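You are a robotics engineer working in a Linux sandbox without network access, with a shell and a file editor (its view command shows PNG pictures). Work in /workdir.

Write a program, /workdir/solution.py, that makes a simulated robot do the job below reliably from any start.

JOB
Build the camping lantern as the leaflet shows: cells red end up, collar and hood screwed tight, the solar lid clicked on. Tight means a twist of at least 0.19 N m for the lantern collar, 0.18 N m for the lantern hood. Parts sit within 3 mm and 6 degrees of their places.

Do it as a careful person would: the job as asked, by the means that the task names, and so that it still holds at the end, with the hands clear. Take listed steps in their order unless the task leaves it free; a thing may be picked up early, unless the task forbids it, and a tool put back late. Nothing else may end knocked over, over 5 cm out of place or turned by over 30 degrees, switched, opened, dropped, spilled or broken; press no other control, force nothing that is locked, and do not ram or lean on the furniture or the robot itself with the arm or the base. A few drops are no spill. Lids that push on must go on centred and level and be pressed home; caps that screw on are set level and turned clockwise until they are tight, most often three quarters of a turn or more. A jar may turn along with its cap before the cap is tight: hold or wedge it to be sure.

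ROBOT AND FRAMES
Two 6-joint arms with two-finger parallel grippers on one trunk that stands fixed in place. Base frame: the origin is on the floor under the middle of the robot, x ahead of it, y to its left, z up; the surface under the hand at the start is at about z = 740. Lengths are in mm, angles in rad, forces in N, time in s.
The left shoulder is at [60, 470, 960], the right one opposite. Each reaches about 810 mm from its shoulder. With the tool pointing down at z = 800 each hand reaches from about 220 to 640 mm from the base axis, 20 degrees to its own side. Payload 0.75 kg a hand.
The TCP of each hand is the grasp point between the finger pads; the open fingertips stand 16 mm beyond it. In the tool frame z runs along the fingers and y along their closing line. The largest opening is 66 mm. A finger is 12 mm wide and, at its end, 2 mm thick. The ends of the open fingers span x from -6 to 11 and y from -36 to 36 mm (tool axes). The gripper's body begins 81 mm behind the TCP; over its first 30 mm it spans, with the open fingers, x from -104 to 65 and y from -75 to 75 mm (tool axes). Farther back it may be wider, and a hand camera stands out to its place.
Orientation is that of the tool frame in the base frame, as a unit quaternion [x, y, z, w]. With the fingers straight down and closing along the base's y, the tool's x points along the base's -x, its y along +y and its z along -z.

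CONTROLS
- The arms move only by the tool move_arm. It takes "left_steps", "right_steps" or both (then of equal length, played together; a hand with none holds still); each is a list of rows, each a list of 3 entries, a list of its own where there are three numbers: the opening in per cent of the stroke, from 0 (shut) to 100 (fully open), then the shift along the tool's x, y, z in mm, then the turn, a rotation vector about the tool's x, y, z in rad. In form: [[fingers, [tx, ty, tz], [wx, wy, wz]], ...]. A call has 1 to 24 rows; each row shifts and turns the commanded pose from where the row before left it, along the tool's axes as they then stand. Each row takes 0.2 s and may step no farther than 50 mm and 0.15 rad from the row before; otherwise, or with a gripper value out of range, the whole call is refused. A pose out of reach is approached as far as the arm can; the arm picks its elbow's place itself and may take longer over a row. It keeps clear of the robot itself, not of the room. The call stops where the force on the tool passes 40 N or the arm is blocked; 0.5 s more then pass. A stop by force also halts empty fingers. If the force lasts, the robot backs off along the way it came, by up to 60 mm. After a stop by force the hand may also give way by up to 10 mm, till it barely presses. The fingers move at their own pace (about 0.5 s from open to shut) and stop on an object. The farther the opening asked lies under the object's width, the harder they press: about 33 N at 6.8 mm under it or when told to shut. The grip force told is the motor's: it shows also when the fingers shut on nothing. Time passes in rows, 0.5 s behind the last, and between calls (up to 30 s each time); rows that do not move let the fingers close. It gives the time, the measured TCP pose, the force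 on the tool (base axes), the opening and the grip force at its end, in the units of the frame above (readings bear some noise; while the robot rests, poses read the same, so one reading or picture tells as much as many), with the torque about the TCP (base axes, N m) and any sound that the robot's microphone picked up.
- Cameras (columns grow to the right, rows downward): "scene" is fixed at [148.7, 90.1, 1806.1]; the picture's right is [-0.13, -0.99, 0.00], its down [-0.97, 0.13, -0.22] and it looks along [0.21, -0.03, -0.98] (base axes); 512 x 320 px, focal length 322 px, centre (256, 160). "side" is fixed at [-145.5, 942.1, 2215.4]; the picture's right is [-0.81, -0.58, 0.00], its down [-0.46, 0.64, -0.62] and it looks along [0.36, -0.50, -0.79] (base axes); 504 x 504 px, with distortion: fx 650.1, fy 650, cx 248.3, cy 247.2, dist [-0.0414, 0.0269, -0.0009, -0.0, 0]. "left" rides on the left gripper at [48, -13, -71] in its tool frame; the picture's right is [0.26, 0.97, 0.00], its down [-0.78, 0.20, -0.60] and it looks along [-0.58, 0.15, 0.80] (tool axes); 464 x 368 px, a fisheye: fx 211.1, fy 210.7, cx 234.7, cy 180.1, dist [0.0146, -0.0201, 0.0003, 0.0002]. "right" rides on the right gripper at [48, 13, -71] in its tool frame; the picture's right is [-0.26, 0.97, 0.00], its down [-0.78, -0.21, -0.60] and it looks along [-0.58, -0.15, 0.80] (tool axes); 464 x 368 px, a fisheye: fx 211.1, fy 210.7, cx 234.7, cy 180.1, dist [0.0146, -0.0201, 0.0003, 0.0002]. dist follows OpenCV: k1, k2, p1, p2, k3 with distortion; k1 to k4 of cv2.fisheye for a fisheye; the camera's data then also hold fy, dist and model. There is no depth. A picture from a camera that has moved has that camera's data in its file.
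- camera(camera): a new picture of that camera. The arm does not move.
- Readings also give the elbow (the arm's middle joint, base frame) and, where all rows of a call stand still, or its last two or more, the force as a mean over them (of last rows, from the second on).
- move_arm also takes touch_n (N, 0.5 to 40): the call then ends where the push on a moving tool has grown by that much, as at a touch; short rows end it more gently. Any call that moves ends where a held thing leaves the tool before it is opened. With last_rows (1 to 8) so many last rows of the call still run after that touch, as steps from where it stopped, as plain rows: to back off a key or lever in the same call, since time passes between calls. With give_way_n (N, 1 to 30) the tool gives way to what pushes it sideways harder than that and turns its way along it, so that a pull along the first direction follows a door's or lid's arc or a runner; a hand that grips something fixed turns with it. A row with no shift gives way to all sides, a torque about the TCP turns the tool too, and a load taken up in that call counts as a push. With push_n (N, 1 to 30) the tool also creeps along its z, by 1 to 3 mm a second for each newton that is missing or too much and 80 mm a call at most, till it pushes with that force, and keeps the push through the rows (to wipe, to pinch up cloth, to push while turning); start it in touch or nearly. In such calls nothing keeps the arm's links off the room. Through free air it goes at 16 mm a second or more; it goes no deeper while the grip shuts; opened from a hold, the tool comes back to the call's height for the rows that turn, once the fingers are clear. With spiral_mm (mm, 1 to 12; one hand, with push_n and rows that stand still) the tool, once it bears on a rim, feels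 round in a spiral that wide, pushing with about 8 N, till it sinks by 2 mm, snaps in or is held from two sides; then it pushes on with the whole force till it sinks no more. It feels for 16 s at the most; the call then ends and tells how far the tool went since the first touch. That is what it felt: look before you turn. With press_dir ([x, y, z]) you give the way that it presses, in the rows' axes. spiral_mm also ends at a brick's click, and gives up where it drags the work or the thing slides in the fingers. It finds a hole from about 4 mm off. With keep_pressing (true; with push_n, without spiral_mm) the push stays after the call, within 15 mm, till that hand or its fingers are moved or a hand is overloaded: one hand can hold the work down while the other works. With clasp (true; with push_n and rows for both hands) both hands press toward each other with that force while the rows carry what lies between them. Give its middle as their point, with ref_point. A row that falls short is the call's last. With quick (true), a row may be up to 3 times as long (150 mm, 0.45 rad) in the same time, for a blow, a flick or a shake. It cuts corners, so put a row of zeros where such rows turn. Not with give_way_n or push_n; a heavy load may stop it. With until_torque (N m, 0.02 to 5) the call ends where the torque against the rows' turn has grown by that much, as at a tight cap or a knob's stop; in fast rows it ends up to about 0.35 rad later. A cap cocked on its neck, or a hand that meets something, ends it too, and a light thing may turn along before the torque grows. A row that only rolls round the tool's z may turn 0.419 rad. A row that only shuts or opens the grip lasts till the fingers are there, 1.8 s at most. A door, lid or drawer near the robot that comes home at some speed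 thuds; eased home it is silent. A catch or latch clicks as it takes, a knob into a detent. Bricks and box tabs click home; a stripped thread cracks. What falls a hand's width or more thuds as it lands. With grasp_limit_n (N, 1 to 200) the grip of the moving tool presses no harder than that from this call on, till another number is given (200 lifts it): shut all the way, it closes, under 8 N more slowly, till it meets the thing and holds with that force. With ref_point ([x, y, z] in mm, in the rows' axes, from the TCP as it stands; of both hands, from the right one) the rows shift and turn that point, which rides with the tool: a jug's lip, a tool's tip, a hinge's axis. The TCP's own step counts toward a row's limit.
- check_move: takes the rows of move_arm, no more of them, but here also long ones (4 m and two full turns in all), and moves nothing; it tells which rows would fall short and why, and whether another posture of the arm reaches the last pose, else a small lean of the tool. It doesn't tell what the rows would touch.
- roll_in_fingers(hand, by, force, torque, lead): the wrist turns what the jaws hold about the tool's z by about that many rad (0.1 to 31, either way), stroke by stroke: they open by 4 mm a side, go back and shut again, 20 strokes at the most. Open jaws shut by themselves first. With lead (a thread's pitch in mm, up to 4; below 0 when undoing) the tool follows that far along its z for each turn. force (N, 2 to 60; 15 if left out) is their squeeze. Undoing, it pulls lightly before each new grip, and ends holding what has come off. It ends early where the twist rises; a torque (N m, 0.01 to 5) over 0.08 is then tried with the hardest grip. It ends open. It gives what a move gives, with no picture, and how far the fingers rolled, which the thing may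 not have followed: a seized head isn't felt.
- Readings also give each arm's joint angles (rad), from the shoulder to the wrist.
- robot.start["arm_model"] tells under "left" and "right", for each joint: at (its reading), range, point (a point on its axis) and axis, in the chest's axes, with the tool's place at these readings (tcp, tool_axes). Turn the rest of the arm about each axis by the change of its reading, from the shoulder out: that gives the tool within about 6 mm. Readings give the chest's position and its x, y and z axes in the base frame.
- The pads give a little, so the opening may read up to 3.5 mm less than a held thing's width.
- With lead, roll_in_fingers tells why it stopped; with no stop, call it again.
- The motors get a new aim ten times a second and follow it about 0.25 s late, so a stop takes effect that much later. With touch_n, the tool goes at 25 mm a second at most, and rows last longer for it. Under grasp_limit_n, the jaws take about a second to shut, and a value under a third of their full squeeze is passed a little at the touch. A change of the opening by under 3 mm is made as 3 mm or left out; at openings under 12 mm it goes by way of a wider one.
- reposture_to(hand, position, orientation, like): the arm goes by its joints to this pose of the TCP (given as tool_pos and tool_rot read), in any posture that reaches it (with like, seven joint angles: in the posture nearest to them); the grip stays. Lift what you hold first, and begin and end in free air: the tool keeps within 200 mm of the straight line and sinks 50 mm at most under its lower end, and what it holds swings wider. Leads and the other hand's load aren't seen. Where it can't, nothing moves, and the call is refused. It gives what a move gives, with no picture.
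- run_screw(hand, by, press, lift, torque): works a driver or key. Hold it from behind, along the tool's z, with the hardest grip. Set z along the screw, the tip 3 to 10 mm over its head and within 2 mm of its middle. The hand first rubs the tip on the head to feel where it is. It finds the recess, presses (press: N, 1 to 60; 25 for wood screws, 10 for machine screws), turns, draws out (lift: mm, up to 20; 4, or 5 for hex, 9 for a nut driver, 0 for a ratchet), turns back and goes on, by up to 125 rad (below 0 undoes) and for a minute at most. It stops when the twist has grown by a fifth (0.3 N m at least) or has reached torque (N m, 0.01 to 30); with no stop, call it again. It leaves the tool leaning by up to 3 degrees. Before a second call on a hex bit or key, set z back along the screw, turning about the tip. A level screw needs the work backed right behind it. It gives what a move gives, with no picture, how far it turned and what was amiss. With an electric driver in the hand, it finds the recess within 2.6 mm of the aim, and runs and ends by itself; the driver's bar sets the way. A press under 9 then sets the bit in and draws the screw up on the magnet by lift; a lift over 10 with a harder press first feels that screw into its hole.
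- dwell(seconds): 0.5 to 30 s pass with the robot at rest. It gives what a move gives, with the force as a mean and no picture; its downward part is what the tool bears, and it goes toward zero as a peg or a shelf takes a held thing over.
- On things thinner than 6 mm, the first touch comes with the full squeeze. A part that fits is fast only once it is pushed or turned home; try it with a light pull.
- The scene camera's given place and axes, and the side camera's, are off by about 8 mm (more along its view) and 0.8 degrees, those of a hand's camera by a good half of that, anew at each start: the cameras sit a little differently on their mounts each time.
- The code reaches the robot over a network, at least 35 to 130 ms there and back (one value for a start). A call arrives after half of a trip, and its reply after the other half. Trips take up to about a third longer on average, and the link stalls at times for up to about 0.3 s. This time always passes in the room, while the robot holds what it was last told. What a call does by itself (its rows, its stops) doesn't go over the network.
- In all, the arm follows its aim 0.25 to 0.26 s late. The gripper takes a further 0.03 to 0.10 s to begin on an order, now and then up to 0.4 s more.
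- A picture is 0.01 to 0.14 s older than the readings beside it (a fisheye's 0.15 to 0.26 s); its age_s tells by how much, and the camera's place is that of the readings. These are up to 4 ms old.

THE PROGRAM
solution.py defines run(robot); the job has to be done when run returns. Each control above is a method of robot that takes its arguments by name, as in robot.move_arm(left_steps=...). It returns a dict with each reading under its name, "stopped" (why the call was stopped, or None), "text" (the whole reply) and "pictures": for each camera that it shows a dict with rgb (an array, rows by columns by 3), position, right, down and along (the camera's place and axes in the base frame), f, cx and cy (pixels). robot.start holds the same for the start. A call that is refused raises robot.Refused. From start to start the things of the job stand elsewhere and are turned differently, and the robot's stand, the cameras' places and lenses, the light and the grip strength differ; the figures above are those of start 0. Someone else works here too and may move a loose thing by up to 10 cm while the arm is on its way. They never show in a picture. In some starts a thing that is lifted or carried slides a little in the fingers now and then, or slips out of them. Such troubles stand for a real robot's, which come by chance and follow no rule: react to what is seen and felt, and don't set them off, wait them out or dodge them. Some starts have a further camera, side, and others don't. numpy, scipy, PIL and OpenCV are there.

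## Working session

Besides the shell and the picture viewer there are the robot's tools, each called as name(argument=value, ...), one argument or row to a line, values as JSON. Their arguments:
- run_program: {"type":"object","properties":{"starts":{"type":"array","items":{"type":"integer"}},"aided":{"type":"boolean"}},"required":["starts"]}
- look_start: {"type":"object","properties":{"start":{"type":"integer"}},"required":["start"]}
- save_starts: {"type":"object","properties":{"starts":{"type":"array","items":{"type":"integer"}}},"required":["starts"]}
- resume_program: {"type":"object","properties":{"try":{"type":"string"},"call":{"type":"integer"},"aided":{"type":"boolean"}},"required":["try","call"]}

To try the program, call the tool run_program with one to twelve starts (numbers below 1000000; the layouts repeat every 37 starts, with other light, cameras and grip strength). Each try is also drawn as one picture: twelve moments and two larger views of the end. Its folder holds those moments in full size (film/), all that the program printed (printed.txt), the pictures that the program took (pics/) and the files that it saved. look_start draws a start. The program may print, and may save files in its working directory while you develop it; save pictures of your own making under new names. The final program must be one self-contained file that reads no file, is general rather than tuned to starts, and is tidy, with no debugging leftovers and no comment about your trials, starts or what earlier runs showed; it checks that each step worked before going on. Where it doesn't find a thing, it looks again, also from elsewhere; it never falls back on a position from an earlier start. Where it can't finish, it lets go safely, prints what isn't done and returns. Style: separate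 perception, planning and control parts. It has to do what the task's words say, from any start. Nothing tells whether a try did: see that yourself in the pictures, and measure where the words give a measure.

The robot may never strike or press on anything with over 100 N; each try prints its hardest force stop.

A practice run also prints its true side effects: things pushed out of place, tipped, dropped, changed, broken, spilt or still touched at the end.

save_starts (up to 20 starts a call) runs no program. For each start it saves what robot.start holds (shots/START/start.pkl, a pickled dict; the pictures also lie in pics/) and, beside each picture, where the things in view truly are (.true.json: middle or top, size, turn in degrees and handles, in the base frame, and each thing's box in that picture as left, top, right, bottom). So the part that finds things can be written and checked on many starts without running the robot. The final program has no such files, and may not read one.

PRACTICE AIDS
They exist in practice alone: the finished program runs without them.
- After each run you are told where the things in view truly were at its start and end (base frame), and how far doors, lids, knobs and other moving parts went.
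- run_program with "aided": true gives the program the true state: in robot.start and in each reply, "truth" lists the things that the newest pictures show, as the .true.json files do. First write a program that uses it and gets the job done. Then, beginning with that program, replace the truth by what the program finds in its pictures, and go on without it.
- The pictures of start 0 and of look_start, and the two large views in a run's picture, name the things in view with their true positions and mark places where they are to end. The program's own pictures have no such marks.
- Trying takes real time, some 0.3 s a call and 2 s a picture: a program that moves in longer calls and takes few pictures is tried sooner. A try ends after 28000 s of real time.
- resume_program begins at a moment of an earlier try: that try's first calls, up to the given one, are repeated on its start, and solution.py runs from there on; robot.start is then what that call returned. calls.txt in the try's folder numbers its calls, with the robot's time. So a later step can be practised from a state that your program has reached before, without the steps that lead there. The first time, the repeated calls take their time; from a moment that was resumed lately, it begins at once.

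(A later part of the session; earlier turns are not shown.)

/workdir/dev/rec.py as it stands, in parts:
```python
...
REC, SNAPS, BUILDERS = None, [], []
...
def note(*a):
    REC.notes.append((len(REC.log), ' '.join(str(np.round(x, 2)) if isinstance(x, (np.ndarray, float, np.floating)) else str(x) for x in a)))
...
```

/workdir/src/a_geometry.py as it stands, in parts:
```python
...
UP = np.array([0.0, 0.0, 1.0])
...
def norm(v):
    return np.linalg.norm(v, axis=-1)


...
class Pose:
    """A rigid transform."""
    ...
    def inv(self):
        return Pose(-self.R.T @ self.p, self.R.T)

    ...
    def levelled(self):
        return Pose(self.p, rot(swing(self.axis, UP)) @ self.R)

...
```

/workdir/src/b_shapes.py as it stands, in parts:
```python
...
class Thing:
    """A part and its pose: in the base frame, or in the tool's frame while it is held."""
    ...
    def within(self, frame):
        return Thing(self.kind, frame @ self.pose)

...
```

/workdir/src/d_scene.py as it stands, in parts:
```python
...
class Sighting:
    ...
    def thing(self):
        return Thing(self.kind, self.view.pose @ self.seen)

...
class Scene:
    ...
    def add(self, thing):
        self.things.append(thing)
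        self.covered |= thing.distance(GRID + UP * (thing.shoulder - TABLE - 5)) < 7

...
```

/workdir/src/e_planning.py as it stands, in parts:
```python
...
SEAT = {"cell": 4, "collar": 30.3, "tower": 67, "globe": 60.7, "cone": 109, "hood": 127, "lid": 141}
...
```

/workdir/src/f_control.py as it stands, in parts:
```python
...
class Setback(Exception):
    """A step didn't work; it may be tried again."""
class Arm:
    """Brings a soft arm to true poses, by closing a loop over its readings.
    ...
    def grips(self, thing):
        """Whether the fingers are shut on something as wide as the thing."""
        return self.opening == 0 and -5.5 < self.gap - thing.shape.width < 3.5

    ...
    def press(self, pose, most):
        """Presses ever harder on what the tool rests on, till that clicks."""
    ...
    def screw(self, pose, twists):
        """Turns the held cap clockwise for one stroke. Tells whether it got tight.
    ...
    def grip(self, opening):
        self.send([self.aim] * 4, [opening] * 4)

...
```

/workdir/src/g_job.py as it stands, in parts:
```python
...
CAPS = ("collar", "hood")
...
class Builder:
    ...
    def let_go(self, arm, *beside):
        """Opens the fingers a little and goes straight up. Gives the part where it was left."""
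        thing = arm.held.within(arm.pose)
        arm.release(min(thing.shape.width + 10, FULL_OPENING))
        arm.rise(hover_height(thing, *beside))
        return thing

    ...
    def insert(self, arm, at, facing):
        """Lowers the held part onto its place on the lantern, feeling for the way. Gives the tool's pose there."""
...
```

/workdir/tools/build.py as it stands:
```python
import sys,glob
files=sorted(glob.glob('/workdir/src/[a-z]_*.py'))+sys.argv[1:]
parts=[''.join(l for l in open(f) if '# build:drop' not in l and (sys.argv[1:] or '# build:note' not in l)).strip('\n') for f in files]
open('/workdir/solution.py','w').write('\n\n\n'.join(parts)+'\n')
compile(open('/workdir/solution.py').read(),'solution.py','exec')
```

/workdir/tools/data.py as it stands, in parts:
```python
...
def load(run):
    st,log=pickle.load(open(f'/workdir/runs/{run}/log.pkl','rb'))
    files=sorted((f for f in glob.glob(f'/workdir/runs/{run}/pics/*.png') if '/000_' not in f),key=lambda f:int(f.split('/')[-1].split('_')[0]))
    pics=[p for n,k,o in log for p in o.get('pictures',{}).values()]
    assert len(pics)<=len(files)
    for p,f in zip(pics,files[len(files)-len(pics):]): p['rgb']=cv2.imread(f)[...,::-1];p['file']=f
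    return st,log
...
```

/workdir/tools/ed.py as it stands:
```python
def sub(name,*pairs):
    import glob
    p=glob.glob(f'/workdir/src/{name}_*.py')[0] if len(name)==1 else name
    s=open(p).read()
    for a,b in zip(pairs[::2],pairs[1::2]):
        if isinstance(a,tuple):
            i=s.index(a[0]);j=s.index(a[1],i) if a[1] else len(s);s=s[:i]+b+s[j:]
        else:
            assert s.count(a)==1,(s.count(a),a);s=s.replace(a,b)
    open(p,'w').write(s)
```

run_program(
  starts=[222,225,226,228,238,245,247,248,253,254,256,258],
  aided=true,
)

```text
start 222: the program ran to its end; ended at 1274 s after 1045 calls; force stops 0; side effects: none; picture: runs/018_start222/film.png
truly, at the start (base frame, mm): lantern foot middle [426.0, 98.0, 760.0], turned 64.0 degrees; lantern cell middle [396.0, 353.0, 769.0], turned -61.0 degrees; lantern cell middle [602.0, 178.0, 765.0], turned -147.0 degrees; lantern cell middle [568.0, 253.0, 765.0], turned 102.0 degrees; lamp tower middle [297.0, 344.0, 760.0], turned -165.0 degrees; lantern globe middle [372.0, -134.0, 770.0], turned -122.0 degrees; mirror cone middle [633.0, -249.0, 749.0], turned 179.0 degrees; lantern collar middle [458.0, 212.0, 793.0], turned -109.0 degrees; lantern hood middle [485.0, -124.0, 749.0], turned 18.0 degrees; solar lid middle [382.0, -266.0, 745.0], turned 106.0 degrees; lantern leaflet middle [737.0, 133.0, 873.0], turned -91.0 degrees
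truly, at the end (base frame, mm): lantern foot middle [294.0, 27.0, 760.0], turned 22.0 degrees; lantern cell middle [289.0, 40.0, 769.0], turned -103.0 degrees; lantern cell middle [285.0, 16.0, 769.0], turned 84.0 degrees; lantern cell middle [308.0, 25.0, 769.0], turned -61.0 degrees; lamp tower middle [295.0, 27.0, 827.0], turned -136.0 degrees; lantern globe middle [294.0, 26.0, 831.0], turned 128.0 degrees; mirror cone middle [294.0, 27.0, 858.0], turned 79.0 degrees; lantern collar middle [294.0, 27.0, 823.0], turned -38.0 degrees; lantern hood middle [294.0, 27.0, 876.0], turned 110.0 degrees; solar lid middle [294.0, 27.0, 886.0], turned 66.0 degrees; green solar torch middle [340.0, -564.0, 764.0], turned -90.0 degrees; orange plug middle [501.0, 596.0, 746.0], turned -90.0 degrees; torch box lid flap middle [353.0, -687.0, 741.0], turned to -0.0 degrees (shut 90.0, open 0.0)
truly, parts that move: torch box lid flap turns from 90 (shut) to 0 (open) degrees: -0 at the start, -0 to -0 on the way, -0 at the end; torch box right lid wing turns from 90 (shut) to 0 (open) degrees: 0 at the start, 0 to 0 on the way, 0 at the end; torch box lid turns from 90 (shut) to 0 (open) degrees: 0 at the start, 0 to 0 on the way, 0 at the end; torch box left lid wing turns from 90 (shut) to 0 (open) degrees: 0 at the start, 0 to 0 on the way, 0 at the end
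The lantern is built: collar and hood felt tight, and the lid clicked.

start 225: the program ran to its end; ended at 1082 s after 937 calls; force stops 0; side effects: none; picture: runs/018_start225/film.png
truly, at the start (base frame, mm): lantern foot middle [500.0, 390.0, 760.0], turned -3.0 degrees; lantern cell middle [360.0, 183.0, 765.0], turned -157.0 degrees; lantern cell middle [436.0, 181.0, 765.0], turned 168.0 degrees; lantern cell middle [496.0, 114.0, 765.0], turned 160.0 degrees; lamp tower middle [438.0, 137.0, 760.0], turned -141.0 degrees; lantern globe middle [461.0, 21.0, 770.0], turned -76.0 degrees; mirror cone middle [553.0, -108.0, 749.0], turned 72.0 degrees; lantern collar middle [517.0, 180.0, 793.0], turned -148.0 degrees; lantern hood middle [497.0, -267.0, 749.0], turned 168.0 degrees; solar lid middle [613.0, 51.0, 745.0], turned 166.0 degrees
truly, at the end (base frame, mm): lantern foot middle [359.0, 77.0, 760.0], turned -60.0 degrees; lantern cell middle [360.0, 63.0, 769.0], turned 157.0 degrees; lantern cell middle [347.0, 84.0, 769.0], turned -140.0 degrees; lantern cell middle [371.0, 84.0, 769.0], turned 63.0 degrees; lamp tower middle [359.0, 77.0, 827.0], turned -59.0 degrees; lantern globe middle [359.0, 77.0, 831.0], turned -4.0 degrees; mirror cone middle [359.0, 77.0, 858.0], turned 135.0 degrees; lantern collar middle [359.0, 77.0, 823.0], turned -44.0 degrees; lantern hood middle [359.0, 77.0, 876.0], turned -11.0 degrees; solar lid middle [359.0, 77.0, 886.0], turned -138.0 degrees; green solar torch middle [390.0, -565.0, 764.0], turned -90.0 degrees; torch box lid flap middle [403.0, -687.0, 741.0], turned to -0.0 degrees (shut 90.0, open 0.0); orange plug middle [551.0, 596.0, 746.0], turned -90.0 degrees
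truly, parts that move: torch box lid flap turns from 90 (shut) to 0 (open) degrees: -0 at the start, -0 to -0 on the way, -0 at the end; torch box lid turns from 90 (shut) to 0 (open) degrees: 0 at the start, 0 to 0 on the way, 0 at the end; torch box left lid wing turns from 90 (shut) to 0 (open) degrees: 0 at the start, 0 to 0 on the way, 0 at the end
The lantern is built: collar and hood felt tight, and the lid clicked.

start 226: the program ran to its end; ended at 1112 s after 947 calls; force stops 0; side effects: none; picture: runs/018_start226/film.png
truly, at the start (base frame, mm): lantern foot middle [410.0, -19.0, 760.0], turned 145.0 degrees; lantern cell middle [497.0, 214.0, 765.0], turned -114.0 degrees; lantern cell middle [499.0, 16.0, 765.0], turned 90.0 degrees; lantern cell middle [512.0, -18.0, 765.0], turned 100.0 degrees; lamp tower middle [335.0, 196.0, 760.0], turned -58.0 degrees; lantern globe middle [409.0, -137.0, 770.0], turned 67.0 degrees; mirror cone middle [489.0, -358.0, 749.0], turned -125.0 degrees; lantern collar middle [502.0, -184.0, 793.0], turned 7.0 degrees; lantern hood middle [593.0, -195.0, 749.0], turned 43.0 degrees; solar lid middle [371.0, -306.0, 745.0], turned -163.0 degrees; lantern leaflet middle [782.0, -171.0, 873.0], turned -92.0 degrees
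truly, at the end (base frame, mm): lantern foot middle [340.0, -2.0, 760.0], turned 82.0 degrees; lantern cell middle [345.0, -14.0, 769.0], turned -150.0 degrees; lantern cell middle [348.0, 10.0, 769.0], turned 3.0 degrees; lantern cell middle [326.0, 0.0, 769.0], turned 46.0 degrees; lamp tower middle [340.0, -2.0, 827.0], turned -16.0 degrees; lantern globe middle [340.0, -2.0, 831.0], turned -44.0 degrees; mirror cone middle [340.0, -2.0, 858.0], turned 148.0 degrees; lantern collar middle [340.0, -2.0, 823.0], turned 169.0 degrees; lantern hood middle [340.0, -2.0, 876.0], turned 136.0 degrees; solar lid middle [340.0, -2.0, 886.0], turned 129.0 degrees; orange plug middle [551.0, 446.0, 746.0], turned -90.0 degrees; green solar torch middle [390.0, -715.0, 764.0], turned -90.0 degrees
The lantern is built: collar and hood felt tight, and the lid clicked.

start 228: the program ran to its end; ended at 1009 s after 844 calls; force stops 0; side effects: none; picture: runs/018_start228/film.png
truly, at the start (base frame, mm): lantern foot middle [497.0, 117.0, 760.0], turned 102.0 degrees; lantern cell middle [619.0, 351.0, 765.0], turned 109.0 degrees; lantern cell middle [383.0, 251.0, 765.0], turned -10.0 degrees; lantern cell middle [335.0, 342.0, 765.0], turned 22.0 degrees; lamp tower middle [467.0, 393.0, 760.0], turned -55.0 degrees; lantern globe middle [584.0, 47.0, 770.0], turned 53.0 degrees; mirror cone middle [565.0, -137.0, 749.0], turned 173.0 degrees; lantern collar middle [354.0, 171.0, 793.0], turned 105.0 degrees; lantern hood middle [448.0, -34.0, 749.0], turned 82.0 degrees; solar lid middle [478.0, -160.0, 745.0], turned -150.0 degrees; orange plug middle [551.0, 596.0, 746.0], turned -90.0 degrees; lantern leaflet middle [787.0, 148.0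, 873.0], turned -91.0 degrees
truly, at the end (base frame, mm): lantern foot middle [347.0, -1.0, 760.0], turned 93.0 degrees; lantern cell middle [354.0, -12.0, 769.0], turned 62.0 degrees; lantern cell middle [353.0, 12.0, 769.0], turned -95.0 degrees; lantern cell middle [333.0, -1.0, 769.0], turned 49.0 degrees; lamp tower middle [346.0, -1.0, 827.0], turned -7.0 degrees; lantern globe middle [346.0, -1.0, 831.0], turned 132.0 degrees; mirror cone middle [346.0, -1.0, 858.0], turned 55.0 degrees; lantern collar middle [347.0, -1.0, 823.0], turned -141.0 degrees; lantern hood middle [347.0, -1.0, 876.0], turned -155.0 degrees; solar lid middle [347.0, -1.0, 886.0], turned 131.0 degrees; green solar torch middle [390.0, -565.0, 764.0], turned -90.0 degrees; torch box lid flap middle [403.0, -687.0, 741.0], turned to -0.0 degrees (shut 90.0, open 0.0); orange plug middle [551.0, 596.0, 746.0], turned -90.0 degrees
truly, parts that move: torch box lid flap turns from 90 (shut) to 0 (open) degrees: -0 at the start, -0 to -0 on the way, -0 at the end; torch box lid turns from 90 (shut) to 0 (open) degrees: 0 at the start, 0 to 0 on the way, 0 at the end; torch box right lid wing turns from 90 (shut) to 0 (open) degrees: 0 at the start, 0 to 0 on the way, 0 at the end
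The lantern is built: collar and hood felt tight, and the lid clicked.

start 238: the program ran to its end; ended at 1148 s after 914 calls; force stops 0; side effects: none; picture: runs/018_start238/film.png
truly, at the start (base frame, mm): lantern foot middle [645.0, -200.0, 760.0], turned 39.0 degrees; lantern cell middle [477.0, 372.0, 765.0], turned 122.0 degrees; lantern cell middle [445.0, 413.0, 765.0], turned -62.0 degrees; lantern cell middle [532.0, 106.0, 765.0], turned 42.0 degrees; lamp tower middle [443.0, 245.0, 760.0], turned -25.0 degrees; lantern globe middle [475.0, -104.0, 770.0], turned 24.0 degrees; mirror cone middle [482.0, -261.0, 749.0], turned 175.0 degrees; lantern collar middle [417.0, 104.0, 793.0], turned -77.0 degrees; lantern hood middle [304.0, -38.0, 749.0], turned -51.0 degrees; solar lid middle [374.0, -177.0, 745.0], turned -76.0 degrees; lantern leaflet middle [704.0, 99.0, 873.0], turned -94.0 degrees
truly, at the end (base frame, mm): lantern foot middle [311.0, 73.0, 760.0], turned 19.0 degrees; lantern cell middle [307.0, 86.0, 769.0], turned 62.0 degrees; lantern cell middle [302.0, 63.0, 769.0], turned 172.0 degrees; lantern cell middle [325.0, 70.0, 769.0], turned 71.0 degrees; lamp tower middle [312.0, 73.0, 827.0], turned 1.0 degrees; lantern globe middle [312.0, 73.0, 831.0], turned 88.0 degrees; mirror cone middle [311.0, 72.0, 858.0], turned -126.0 degrees; lantern collar middle [311.0, 73.0, 823.0], turned 32.0 degrees; lantern hood middle [311.0, 73.0, 876.0], turned 14.0 degrees; solar lid middle [311.0, 73.0, 886.0], turned 15.0 degrees; green solar torch middle [340.0, -565.0, 764.0], turned -90.0 degrees; orange plug middle [501.0, 596.0, 746.0], turned -90.0 degrees; torch box lid flap middle [353.0,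 -687.0, 741.0], turned to -0.0 degrees (shut 90.0, open 0.0)
truly, parts that move: torch box lid flap turns from 90 (shut) to 0 (open) degrees: -0 at the start, -0 to -0 on the way, -0 at the end; torch box right lid wing turns from 90 (shut) to 0 (open) degrees: 0 at the start, 0 to 0 on the way, 0 at the end; torch box left lid wing turns from 90 (shut) to 0 (open) degrees: 0 at the start, 0 to 0 on the way, 0 at the end; torch box lid turns from 90 (shut) to 0 (open) degrees: 0 at the start, 0 to 0 on the way, 0 at the end
The lantern is built: collar and hood felt tight, and the lid clicked.

start 245: the program ran to its end; ended at 1213 s after 949 calls; force stops 0; side effects: none; picture: runs/018_start245/film.png
truly, at the start (base frame, mm): lantern foot middle [417.0, 65.0, 760.0], turned 19.0 degrees; lantern cell middle [473.0, 384.0, 765.0], turned 49.0 degrees; lantern cell middle [483.0, 275.0, 769.0], turned -90.0 degrees; lantern cell middle [528.0, 155.0, 765.0], turned -104.0 degrees; lamp tower middle [545.0, 288.0, 760.0], turned -129.0 degrees; lantern globe middle [620.0, -8.0, 770.0], turned -85.0 degrees; mirror cone middle [665.0, 168.0, 749.0], turned 79.0 degrees; lantern collar middle [509.0, 33.0, 793.0], turned -166.0 degrees; lantern hood middle [589.0, -185.0, 749.0], turned -21.0 degrees; solar lid middle [453.0, -63.0, 745.0], turned 97.0 degrees
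truly, at the end (base frame, mm): lantern foot middle [418.0, 133.0, 760.0], turned -4.0 degrees; lantern cell middle [420.0, 147.0, 769.0], turned 7.0 degrees; lantern cell middle [406.0, 126.0, 769.0], turned 142.0 degrees; lantern cell middle [430.0, 125.0, 769.0], turned -106.0 degrees; lamp tower middle [418.0, 133.0, 827.0], turned -55.0 degrees; lantern globe middle [418.0, 132.0, 831.0], turned -5.0 degrees; mirror cone middle [418.0, 133.0, 858.0], turned 138.0 degrees; lantern collar middle [418.0, 133.0, 823.0], turned -71.0 degrees; lantern hood middle [418.0, 133.0, 876.0], turned 110.0 degrees; solar lid middle [418.0, 133.0, 886.0], turned -176.0 degrees; green solar torch middle [440.0, -565.0, 764.0], turned -90.0 degrees; torch box lid flap middle [453.0, -687.0, 741.0], turned to -0.0 degrees (shut 90.0, open 0.0); orange plug middle [601.0, 596.0, 746.0], turned -90.0 degrees
truly, parts that move: torch box lid flap turns from 90 (shut) to 0 (open) degrees: -0 at the start, -0 to -0 on the way, -0 at the end; torch box lid turns from 90 (shut) to 0 (open) degrees: 0 at the start, 0 to 0 on the way, 0 at the end; torch box left lid wing turns from 90 (shut) to 0 (open) degrees: 0 at the start, 0 to 0 on the way, 0 at the end
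The lantern is built: collar and hood felt tight, and the lid clicked.

start 247: the program ran to its end; ended at 1080 s after 912 calls; force stops 0; side effects: none; picture: runs/018_start247/film.png
truly, at the start (base frame, mm): lantern foot middle [472.0, 200.0, 760.0], turned 96.0 degrees; lantern cell middle [332.0, 208.0, 765.0], turned -23.0 degrees; lantern cell middle [383.0, 275.0, 769.0], turned -90.0 degrees; lantern cell middle [403.0, 50.0, 765.0], turned -70.0 degrees; lamp tower middle [570.0, 163.0, 760.0], turned 148.0 degrees; lantern globe middle [383.0, -122.0, 770.0], turned -132.0 degrees; mirror cone middle [456.0, -256.0, 749.0], turned -42.0 degrees; lantern collar middle [503.0, 112.0, 793.0], turned -97.0 degrees; lantern hood middle [339.0, 129.0, 749.0], turned -8.0 degrees; solar lid middle [453.0, -15.0, 745.0], turned -91.0 degrees; lantern leaflet middle [719.0, 135.0, 873.0], turned -95.0 degrees
truly, at the end (base frame, mm): lantern foot middle [303.0, 23.0, 760.0], turned 117.0 degrees; lantern cell middle [291.0, 16.0, 769.0], turned -134.0 degrees; lantern cell middle [315.0, 16.0, 769.0], turned -90.0 degrees; lantern cell middle [304.0, 37.0, 769.0], turned -116.0 degrees; lamp tower middle [303.0, 22.0, 827.0], turned 166.0 degrees; lantern globe middle [304.0, 23.0, 831.0], turned 119.0 degrees; mirror cone middle [304.0, 23.0, 858.0], turned -135.0 degrees; lantern collar middle [303.0, 23.0, 823.0], turned 0.0 degrees; lantern hood middle [303.0, 23.0, 876.0], turned -20.0 degrees; solar lid middle [303.0, 23.0, 886.0], turned -177.0 degrees; green solar torch middle [340.0, -565.0, 764.0], turned -90.0 degrees; torch box lid flap middle [353.0, -687.0, 741.0], turned to -0.0 degrees (shut 90.0, open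 0.0)
truly, parts that move: torch box lid flap turns from 90 (shut) to 0 (open) degrees: -0 at the start, -0 to -0 on the way, -0 at the end; torch box right lid wing turns from 90 (shut) to 0 (open) degrees: 0 at the start, 0 to 0 on the way, 0 at the end; torch box left lid wing turns from 90 (shut) to 0 (open) degrees: 0 at the start, 0 to 0 on the way, 0 at the end; torch box lid turns from 90 (shut) to 0 (open) degrees: 0 at the start, 0 to 0 on the way, 0 at the end
The lantern is built: collar and hood felt tight, and the lid clicked.

start 248: the program ran to its end; ended at 1174 s after 932 calls; force stops 0; side effects: none; picture: runs/018_start248/film.png
truly, at the start (base frame, mm): lantern foot middle [613.0, 97.0, 760.0], turned 12.0 degrees; lantern cell middle [599.0, 227.0, 765.0], turned 69.0 degrees; lantern cell middle [433.0, 125.0, 769.0], turned -90.0 degrees; lantern cell middle [423.0, 8.0, 765.0], turned -131.0 degrees; lamp tower middle [505.0, 214.0, 760.0], turned 37.0 degrees; lantern globe middle [439.0, -409.0, 770.0], turned 35.0 degrees; mirror cone middle [360.0, -198.0, 749.0], turned 149.0 degrees; lantern collar middle [493.0, -112.0, 793.0], turned -61.0 degrees; lantern hood middle [490.0, -199.0, 749.0], turned 180.0 degrees; solar lid middle [394.0, -304.0, 745.0], turned -167.0 degrees; orange plug middle [551.0, 446.0, 746.0], turned -90.0 degrees
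truly, at the end (base frame, mm): lantern foot middle [363.0, -79.0, 760.0], turned -7.0 degrees; lantern cell middle [374.0, -87.0, 769.0], turned -6.0 degrees; lantern cell middle [365.0, -65.0, 769.0], turned -90.0 degrees; lamp tower middle [363.0, -79.0, 827.0], turned -156.0 degrees; lantern globe middle [363.0, -79.0, 831.0], turned -43.0 degrees; mirror cone middle [363.0, -79.0, 858.0], turned 37.0 degrees; lantern collar middle [363.0, -79.0, 823.0], turned 67.0 degrees; lantern hood middle [363.0, -79.0, 876.0], turned -81.0 degrees; solar lid middle [363.0, -79.0, 886.0], turned 119.0 degrees; orange plug middle [551.0, 446.0, 746.0], turned -90.0 degrees; green solar torch middle [390.0, -715.0, 764.0], turned -90.0 degrees
truly, parts that move: torch box lid flap turns from 90 (shut) to 0 (open) degrees: -0 at the start, -0 to -0 on the way, -0 at the end
The lantern is built: collar and hood felt tight, and the lid clicked.

start 253: the program ran to its end; ended at 1253 s after 1047 calls; force stops 0; side effects: none; picture: runs/018_start253/film.png
truly, at the start (base frame, mm): lantern foot middle [426.0, 43.0, 760.0], turned -122.0 degrees; lantern cell middle [387.0, 335.0, 747.0], turned -179.0 degrees; lantern cell middle [569.0, 189.0, 765.0], turned -162.0 degrees; lantern cell middle [452.0, 113.0, 765.0], turned -75.0 degrees; lamp tower middle [415.0, 117.0, 760.0], turned -180.0 degrees; lantern globe middle [380.0, -253.0, 770.0], turned 20.0 degrees; mirror cone middle [367.0, -156.0, 749.0], turned 9.0 degrees; lantern collar middle [566.0, 11.0, 793.0], turned 144.0 degrees; lantern hood middle [455.0, -95.0, 749.0], turned 136.0 degrees; solar lid middle [617.0, -280.0, 745.0], turned -168.0 degrees
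truly, at the end (base frame, mm): lantern foot middle [342.0, 60.0, 760.0], turned -153.0 degrees; lantern cell middle [328.0, 60.0, 769.0], turned -107.0 degrees; lantern cell middle [351.0, 72.0, 769.0], turned 106.0 degrees; lantern cell middle [349.0, 47.0, 769.0], turned -110.0 degrees; lamp tower middle [342.0, 60.0, 827.0], turned 166.0 degrees; lantern globe middle [342.0, 60.0, 831.0], turned 77.0 degrees; mirror cone middle [342.0, 60.0, 858.0], turned 4.0 degrees; lantern collar middle [342.0, 60.0, 823.0], turned -75.0 degrees; lantern hood middle [342.0, 60.0, 876.0], turned 170.0 degrees; solar lid middle [342.0, 60.0, 886.0], turned -4.0 degrees; green solar torch middle [390.0, -615.0, 764.0], turned -90.0 degrees; orange plug middle [551.0, 546.0, 746.0], turned -90.0 degrees; torch box lid flap middle [403.0, -737.0, 741.0], turned to -0.0 degrees (shut 90.0, open 0.0)
truly, parts that move: torch box lid flap turns from 90 (shut) to 0 (open) degrees: -0 at the start, -0 to -0 on the way, -0 at the end
The lantern is built: collar and hood felt tight, and the lid clicked.

start 254: the program ran to its end; ended at 1134 s after 948 calls; force stops 0; side effects: none; picture: runs/018_start254/film.png
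truly, at the start (base frame, mm): lantern foot middle [413.0, -213.0, 760.0], turned 9.0 degrees; lantern cell middle [334.0, 209.0, 765.0], turned -9.0 degrees; lantern cell middle [496.0, 196.0, 765.0], turned 12.0 degrees; lantern cell middle [449.0, 114.0, 765.0], turned -133.0 degrees; lamp tower middle [354.0, -24.0, 760.0], turned -118.0 degrees; lantern globe middle [577.0, 147.0, 770.0], turned -119.0 degrees; mirror cone middle [602.0, -224.0, 749.0], turned 14.0 degrees; lantern collar middle [438.0, -78.0, 793.0], turned -65.0 degrees; lantern hood middle [509.0, -220.0, 749.0], turned -177.0 degrees; solar lid middle [472.0, 32.0, 745.0], turned 139.0 degrees; green solar torch middle [390.0, -615.0, 764.0], turned -90.0 degrees
truly, at the end (base frame, mm): lantern foot middle [357.0, -154.0, 760.0], turned -45.0 degrees; lantern cell middle [368.0, -144.0, 769.0], turned -25.0 degrees; lantern cell middle [344.0, -150.0, 769.0], turned -78.0 degrees; lantern cell middle [361.0, -168.0, 769.0], turned -89.0 degrees; lamp tower middle [358.0, -153.0, 827.0], turned 142.0 degrees; lantern globe middle [357.0, -154.0, 831.0], turned 114.0 degrees; mirror cone middle [357.0, -153.0, 858.0], turned -79.0 degrees; lantern collar middle [357.0, -154.0, 823.0], turned 63.0 degrees; lantern hood middle [357.0, -154.0, 876.0], turned -74.0 degrees; solar lid middle [357.0, -154.0, 886.0], turned 31.0 degrees; green solar torch middle [390.0, -615.0, 764.0], turned -90.0 degrees; orange plug middle [551.0, 546.0, 746.0], turned -90.0 degrees; torch box lid flap middle [403.0, -737.0, 741.0], turned to -0.0 degrees (shut 90.0, open 0.0)
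truly, parts that move: torch box lid flap turns from 90 (shut) to 0 (open) degrees: -0 at the start, -0 to -0 on the way, -0 at the end
The lantern is built: collar and hood felt tight, and the lid clicked.

start 256: the program ran to its end; ended at 1529 s after 1220 calls; force stops 0; side effects: none; picture: runs/018_start256/film.png
truly, at the start (base frame, mm): lantern foot middle [463.0, -149.0, 760.0], turned -80.0 degrees; lantern cell middle [478.0, 315.0, 765.0], turned -65.0 degrees; lantern cell middle [485.0, 98.0, 769.0], turned 18.0 degrees; lantern cell middle [599.0, -13.0, 765.0], turned -7.0 degrees; lamp tower middle [606.0, 145.0, 760.0], turned 87.0 degrees; lantern globe middle [420.0, -14.0, 770.0], turned -16.0 degrees; mirror cone middle [586.0, -119.0, 749.0], turned 107.0 degrees; lantern collar middle [603.0, 55.0, 793.0], turned 144.0 degrees; lantern hood middle [559.0, -247.0, 749.0], turned 16.0 degrees; solar lid middle [595.0, -376.0, 745.0], turned 137.0 degrees
truly, at the end (base frame, mm): lantern foot middle [409.0, -119.0, 760.0], turned -108.0 degrees; lantern cell middle [399.0, -128.0, 769.0], turned -112.0 degrees; lantern cell middle [406.0, -105.0, 769.0], turned 53.0 degrees; lantern cell middle [422.0, -123.0, 769.0], turned -47.0 degrees; lamp tower middle [409.0, -119.0, 827.0], turned 71.0 degrees; lantern globe middle [410.0, -119.0, 831.0], turned -153.0 degrees; mirror cone middle [409.0, -119.0, 858.0], turned -4.0 degrees; lantern collar middle [409.0, -119.0, 823.0], turned -154.0 degrees; lantern hood middle [409.0, -119.0, 876.0], turned 101.0 degrees; solar lid middle [409.0, -119.0, 886.0], turned 28.0 degrees; green solar torch middle [440.0, -665.0, 764.0], turned -90.0 degrees; orange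 plug middle [601.0, 496.0, 746.0], turned -90.0 degrees
truly, parts that move: torch box lid flap turns from 90 (shut) to 0 (open) degrees: -0 at the start, -0 to -0 on the way, -0 at the end
The lantern is built: collar and hood felt tight, and the lid clicked.

start 258: the program ran to its end; ended at 1191 s after 1010 calls; force stops 0; side effects: none; picture: runs/018_start258/film.png
truly, at the start (base frame, mm): lantern foot middle [528.0, 51.0, 760.0], turned -112.0 degrees; lantern cell middle [392.0, 392.0, 765.0], turned 74.0 degrees; lantern cell middle [487.0, 259.0, 765.0], turned 45.0 degrees; lantern cell middle [520.0, 227.0, 765.0], turned -172.0 degrees; lamp tower middle [588.0, 251.0, 760.0], turned -58.0 degrees; lantern globe middle [564.0, 149.0, 770.0], turned -148.0 degrees; mirror cone middle [499.0, -50.0, 749.0], turned -121.0 degrees; lantern collar middle [389.0, 12.0, 793.0], turned 159.0 degrees; lantern hood middle [429.0, -145.0, 749.0], turned -67.0 degrees; solar lid middle [595.0, -56.0, 745.0], turned -174.0 degrees
truly, at the end (base frame, mm): lantern foot middle [398.0, 115.0, 760.0], turned -167.0 degrees; lantern cell middle [401.0, 101.0, 769.0], turned 7.0 degrees; lantern cell middle [408.0, 124.0, 769.0], turned -66.0 degrees; lantern cell middle [384.0, 119.0, 769.0], turned -157.0 degrees; lamp tower middle [398.0, 114.0, 827.0], turned 2.0 degrees; lantern globe middle [398.0, 115.0, 831.0], turned -85.0 degrees; lantern collar middle [398.0, 115.0, 823.0], turned -79.0 degrees; lantern hood middle [398.0, 115.0, 876.0], turned 15.0 degrees; solar lid middle [398.0, 115.0, 886.0], turned 8.0 degrees; green solar torch middle [390.0, -565.0, 764.0], turned -90.0 degrees; torch box lid flap middle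 [403.0, -687.0, 741.0], turned to -0.0 degrees (shut 90.0, open 0.0); orange plug middle [551.0, 596.0, 746.0], turned -90.0 degrees
truly, parts that move: torch box lid flap turns from 90 (shut) to 0 (open) degrees: -0 at the start, -0 to -0 on the way, -0 at the end; torch box lid turns from 90 (shut) to 0 (open) degrees: 0 at the start, 0 to 0 on the way, 0 at the end; torch box left lid wing turns from 90 (shut) to 0 (open) degrees: 0 at the start, 0 to 0 on the way, 0 at the end
The lantern is built: collar and hood felt tight, and the lid clicked.
```

```bash
cd /workdir; python3 tools/stats.py 018 | cut -c1-220; python3 tools/events.py 018; python3 tools/tight.py 018 | cut -c1-200; python3 - <<'EOF'
import pickle
for s,n in ((258,'cone'),(248,'cell')):
    st,log=pickle.load(open(f'/workdir/runs/018_start{s}/log.pkl','rb'))
    for k in range(len(log)-1,0,-1):
        T=[t for t in log[k][2].get('truth',[]) if n in t['name']]
        if len(T)==(3 if n=='cell' else 1): print(s,k,len(log),[(t['centre'],t['tilt']) for t in T]);break
EOF
```

```text
018_start222 {'SOUND thud stopped in row 6 (right hand): the held thing lef': 1, 'SETBACK the right arm was stopped (stopped in row 6 (right h': 1}
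018_start228 {'FORGET cone [ 565.43 -140.33 739.71]': 2, "SETBACK the cone isn't where it was": 1}
018_start238 {'FORGET cone [441.7 37.17 740. ]': 2, "SETBACK the cone isn't where it was": 1}
018_start245 {'FORGET cone [666.45 168.48 739.82]': 2, "SETBACK the cone isn't where it was": 1}
018_start247 {'SOUND None stopped in row 5 (left hand): the held thing left': 1, 'SETBACK the left arm was stopped (stopped in row 5 (left han': 1}
018_start248 {'FORGET collar [ 492.03 -112.52 739.95]': 1}
018_start258 {'SOUND thud stopped in row 7 (left hand): the held thing left': 1, 'SETBACK the left arm was stopped (stopped in row 7 (left han': 1}
gap cell       n=52 12.2 12.5 12.5 .. 12.5 .. 12.9 12.9 12.9
gap collar     n=44 55.7 55.8 55.8 .. 56.6 .. 57.0 57.0 57.1
gap cone       n=21 50.9 51.3 51.4 .. 52.3 .. 53.6 53.6 53.6
gap foot       n=16 55.2 55.4 55.6 .. 56.6 .. 57.1 57.1 57.1
gap globe      n=19 51.6 51.7 51.7 .. 52.6 .. 52.8 52.8 53.0
gap hood       n=76 56.0 56.2 56.2 .. 56.6 .. 57.0 57.1 57.2
gap lid        n=21 51.2 51.2 51.2 .. 51.6 .. 51.7 51.9 51.9
gap tower      n=16 17.1 17.2 17.3 .. 17.4 .. 17.6 19.0 19.2
gapz           n=265 -3.6 -3.0 -2.0 .. -0.2 .. 2.4 2.4 3.0
inhand cell    n=104 0.41 0.44 0.45 .. 0.85 .. 0.98
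inhand collar  n=39 0.67 0.75 0.75 .. 0.83 .. 0.91
inhand cone    n=47 0.49 0.69 0.82 .. 1.00 .. 1.00
inhand foot    n=31 0.69 0.75 0.78 .. 0.83 .. 0.90
inhand globe   n=40 0.17 0.53 0.59 .. 1.00 .. 1.00
inhand hood    n=36 0.82 0.82 0.82 .. 0.87 .. 0.99
inhand lid     n=40 0.64 0.65 0.65 .. 0.72 .. 0.78
inhand shift   n=381 0.0 0.0 0.0 .. 0.4 .. 5.2 5.7 6.4
inhand tower   n=44 0.43 0.53 0.67 .. 0.86 .. 1.00
lantern        n=302 0.50 0.51 0.52 .. 0.81 .. 1.00
loc cell       n=52 0.60 0.66 0.77 .. 0.91 .. 0.97
loc collar     n=17 0.90 0.91 0.91 .. 0.93 .. 1.00
loc cone       n=24 0.00 0.00 0.00 .. 1.00 .. 1.00
loc foot       n=28 0.81 0.83 0.83 .. 0.91 .. 0.99
loc globe      n=19 0.64 0.82 0.92 .. 1.00 .. 1.00
loc hood       n=17 0.84 0.87 0.87 .. 0.92 .. 0.99
loc lid        n=21 0.69 0.73 0.75 .. 0.83 .. 0.99
loc tower      n=16 0.65 0.73 0.74 .. 0.89 .. 1.00
peck cell      n=36 16.3 16.6 16.8 .. 18.1 .. 18.9 18.9 18.9 19.0 19.1 19.1 19.2 19.5
peck collar    n=19 34.9 35.0 35.1 .. 35.5 .. 35.9 40.1 40.2 40.3 40.3 40.3 40.4 40.6
peck cone      n=20 110.0 110.2 110.4 .. 111.9 .. 123.2 123.3 123.5 123.7 123.8 123.9 123.9 123.9
peck globe     n=13 60.1 60.4 60.5 .. 61.3 .. 61.2 61.3 61.3 61.3 61.4 61.4 61.7 65.3
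peck hood      n=14 129.2 129.4 129.7 .. 130.2 .. 130.2 130.2 130.2 130.2 130.4 130.6 133.8 135.7
peck lid       n=12 142.4 142.6 143.0 .. 143.1 .. 143.1 143.1 143.1 143.2 143.2 143.2 143.3 143.3
peck tower     n=39 67.0 67.0 67.1 .. 124.4 .. 125.6 125.6 125.7 125.7 125.7 125.7 125.8 136.5
top cell       n=36 0.4 0.5 0.6 .. 2.6 .. 4.3 4.3 7.9
top collar     n=39 31.0 31.1 31.2 .. 31.8 .. 32.6 32.6 32.8
top cone       n=12 108.8 108.8 108.9 .. 109.0 .. 109.0 109.1 109.3
top globe      n=12 60.6 60.6 60.7 .. 60.8 .. 60.8 60.9 60.9
top hood       n=71 126.6 126.6 126.7 .. 127.2 .. 128.0 128.2 128.3
top lid        n=12 141.0 141.0 141.2 .. 141.2 .. 141.4 141.5 141.5
top tower      n=12 66.5 66.9 67.1 .. 68.2 .. 69.0 69.4 69.6
topsup cell    n=36 0.41 0.45 0.45 .. 0.57 .. 0.71
topsup collar  n=39 0.91 0.92 0.92 .. 0.98 .. 1.00
topsup cone    n=12 0.74 0.86 0.86 .. 0.89 .. 0.98
topsup globe   n=12 1.00 1.00 1.00 .. 1.00 .. 1.00
topsup hood    n=71 0.77 0.80 0.81 .. 0.86 .. 0.92
topsup lid     n=12 0.72 0.72 0.72 .. 0.76 .. 0.87
topsup tower   n=12 0.66 0.68 0.73 .. 0.75 .. 0.82
018_start222
   154 t=229 SLID cell [-1. -0. -5.] z765 tilt 1 gap 13
   270 t=359 SLID cell [-0. -1. -6.] z765 tilt 1 gap 13
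   924 t=1127 SLID hood [1. 1. 6.] z876 tilt 0 gap 57
   977 t=1195 SLID lid [  -1.    1. -171.] z768 tilt 0 gap 0
018_start225
   883 t=1025 SLID lid [ 2.  3. -5.] z765 tilt 1 gap 52
018_start228
   522 t=628 MOVED cone 6 (hand 474)
018_start238
   602 t=745 MOVED cone 82 (hand 493)
018_start245
   482 t=619 SLID globe [-6.  1. -6.] z789 tilt 9 gap 52
   552 t=702 MOVED cone 5 (hand 307)
018_start247
   125 t=188 SLID foot [ 48.  52. -38.] z797 tilt 0 gap 0
   818 t=963 SLID hood [-0. -1.  5.] z876 tilt 0 gap 56
018_start248
   99 t=138 MOVED collar 74 (hand 227)
   100 t=139 MOVED collar 18 (hand 180)
   262 t=351 SLID cell [ 1. -3. -4.] z803 tilt 1 gap 12
   643 t=814 SLID globe [ 1.  2. -6.] z919 tilt 2 gap 52
   646 t=816 SLID globe [-1. -0. -6.] z919 tilt 1 gap 52
018_start253
   444 t=545 SLID cell [ 0. -1.  4.] z769 tilt 0 gap 57
   552 t=668 SLID globe [-6.  5.  4.] z808 tilt 2 gap 52
   637 t=764 SLID cone [-3.  2.  6.] z856 tilt 0 gap 53
   883 t=1061 SLID hood [-1. -0.  4.] z876 tilt 0 gap 56
   884 t=1062 SLID hood [-0. -0.  6.] z876 tilt 0 gap 55
   905 t=1089 SLID hood [-1. -0.  4.] z876 tilt 0 gap 55
   922 t=1107 SLID hood [-0. -0.  4.] z876 tilt 0 gap 56
   941 t=1126 SLID hood [ 0. -1.  5.] z876 tilt 0 gap 57
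018_start256
   165 t=234 SLID cell [ 0. -5. -5.] z802 tilt 1 gap 12
018_start258
   950 t=1125 SLID lid [   2.    1. -169.] z763 tilt 0 gap 0
start222 collar total 721 free 0.10 last [0.26 0.24 0.4 ] F 13.0 deg past .19: 4 gapmin 55.8
start222 hood   total 1502 free 0.07 last [0.26 0.3  0.34] F 19.0 deg past .19: 27 gapmin 55.2
start225 collar total 721 free 0.10 last [0.27 0.32 0.47] F 14.5 deg past .19: 10 gapmin 55.8
start225 hood   total 1490 free 0.07 last [0.26 0.3  0.31] F 19.0 deg past .19: 35 gapmin 56.2
start226 collar total 717 free 0.09 last [0.19 0.28 0.32] F 13.0 deg past .19: 9 gapmin 55.9
start226 hood   total 1499 free 0.09 last [0.27 0.3  0.33] F 13.0 deg past .19: 23 gapmin 56.2
start228 collar total 718 free 0.10 last [0.25 0.28 0.34] F 13.0 deg past .19: 7 gapmin 56.2
start228 hood   total 1491 free 0.06 last [0.28 0.3  0.32] F 19.0 deg past .19: 41 gapmin 56.6
start238 collar total 716 free 0.08 last [0.26 0.29 0.32] F 13.0 deg past .19: 29 gapmin 55.6
start238 hood   total 1494 free 0.08 last [0.26 0.3  0.32] F 11.5 deg past .19: 33 gapmin 56.2
start245 collar total 721 free 0.09 last [0.23 0.24 0.4 ] F 16.0 deg past .19: 10 gapmin 55.7
start245 hood   total 1492 free 0.08 last [0.28 0.31 0.31] F 13.0 deg past .19: 9 gapmin 55.5
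start247 collar total 717 free 0.08 last [0.22 0.34 0.32] F 16.0 deg past .19: 7 gapmin 55.8
start247 hood   total 1495 free 0.06 last [0.26 0.26 0.36] F 13.0 deg past .19: 43 gapmin 55.5
start248 collar total 721 free 0.11 last [0.29 0.18 0.46] F 16.0 deg past .19: 11 gapmin 55.7
start248 hood   total 1495 free 0.08 last [0.25 0.34 0.29] F 19.0 deg past .19: 44 gapmin 56.4
start253 collar total 720 free 0.10 last [0.26 0.31 0.31] F 14.5 deg past .19: 8 gapmin 55.8
start253 hood   total 1502 free 0.08 last [0.2  0.3  0.34] F 13.0 deg past .19: 15 gapmin 55.4
start254 collar total 719 free 0.10 last [0.25 0.26 0.4 ] F 14.5 deg past .19: 10 gapmin 55.8
start254 hood   total 1491 free 0.06 last [0.24 0.28 0.36] F 19.0 deg past .19: 28 gapmin 56.2
start256 collar total 718 free 0.10 last [0.22 0.31 0.31] F 13.0 deg past .19: 9 gapmin 56.2
start256 hood   total 1504 free 0.08 last [0.24 0.32 0.32] F 16.0 deg past .19: 49 gapmin 56.4
start258 collar total 720 free 0.10 last [0.28 0.31 0.36] F 19.0 deg past .19: 8 gapmin 55.6
start258 hood   total 1499 free 0.08 last [0.22 0.28 0.35] F 14.5 deg past .19: 30 gapmin 55.3
258 1009 1010 [([398.0, 115.0, 858.0], 0)]
248 457 932 [([375.0, -77.0, 769.0], 0), ([353.0, -89.0, 769.0], 0), ([355.0, -64.0, 769.0], 0)]
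```

```bash
cd /workdir/tools && cat > /tmp/e5.py <<'EOF'
from ed import sub
sub('g',('''        pose = self.insert(arm, at, facing)
''','''        self.let_go(arm, *lantern.things)'''),'''        try:
            pose = self.insert(arm, at, facing)
        except Setback:
            if not arm.grips(arm.held) and norm((arm.pose.p - lantern.pose(at))[:2]) < 12:
                lantern.add(arm.held.within(arm.pose), at + UP * SEAT[kind])  # it may have dropped in: to be looked at
            raise
        lantern.add(arm.held.within(arm.pose), at + UP * SEAT[kind])
        if kind in CAPS:
            arm.screw(pose, self.twists)
        if kind == "lid":
            arm.press(pose, 18)
''')
sub('d','''    def locate(self, view, place=None):
''','''    def add(self, thing, place):
        self.parts.append(Thing(thing.kind, Pose(place, (self.pose.inv() @ thing.pose).levelled().R)))

    def locate(self, view, place=None):
''')
EOF
PYTHONPATH=. python3 /tmp/e5.py; cd ..; cat > dev/drop2.py <<'EOF'
_lower, _DONE = Arm.lower, set()
def _mylower(arm, pose, stride=5.0):
    b = BUILDERS[-1]
    if arm.held and b.scene.lantern and norm((arm.pose.p - b.scene.lantern.pose.p)[:2]) < 22 and b.done not in _DONE:
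        pick = int(abs(REC.start["left_tool_pos"][0]) * 10) % 3
        if b.done % 3 == pick:
            _DONE.add(b.done)
            arm.grip(66); arm.grip(66); arm.grip(0); arm.grip(0)
            note("INJECT", arm.held.kind, arm.gap, arm.pose.p)
            raise Setback("injected")
    return _lower(arm, pose, stride)
Arm.lower = _mylower
EOF
python3 tools/build.py dev/drop2.py dev/rec.py; python3 tools/events.py 012 013 014 015 016 | grep MOVED | awk '{print $4}' | sort | uniq -c
```

```text
      1 cell
      5 collar
      8 foot
      4 globe
      3 hood
      2 lid
```

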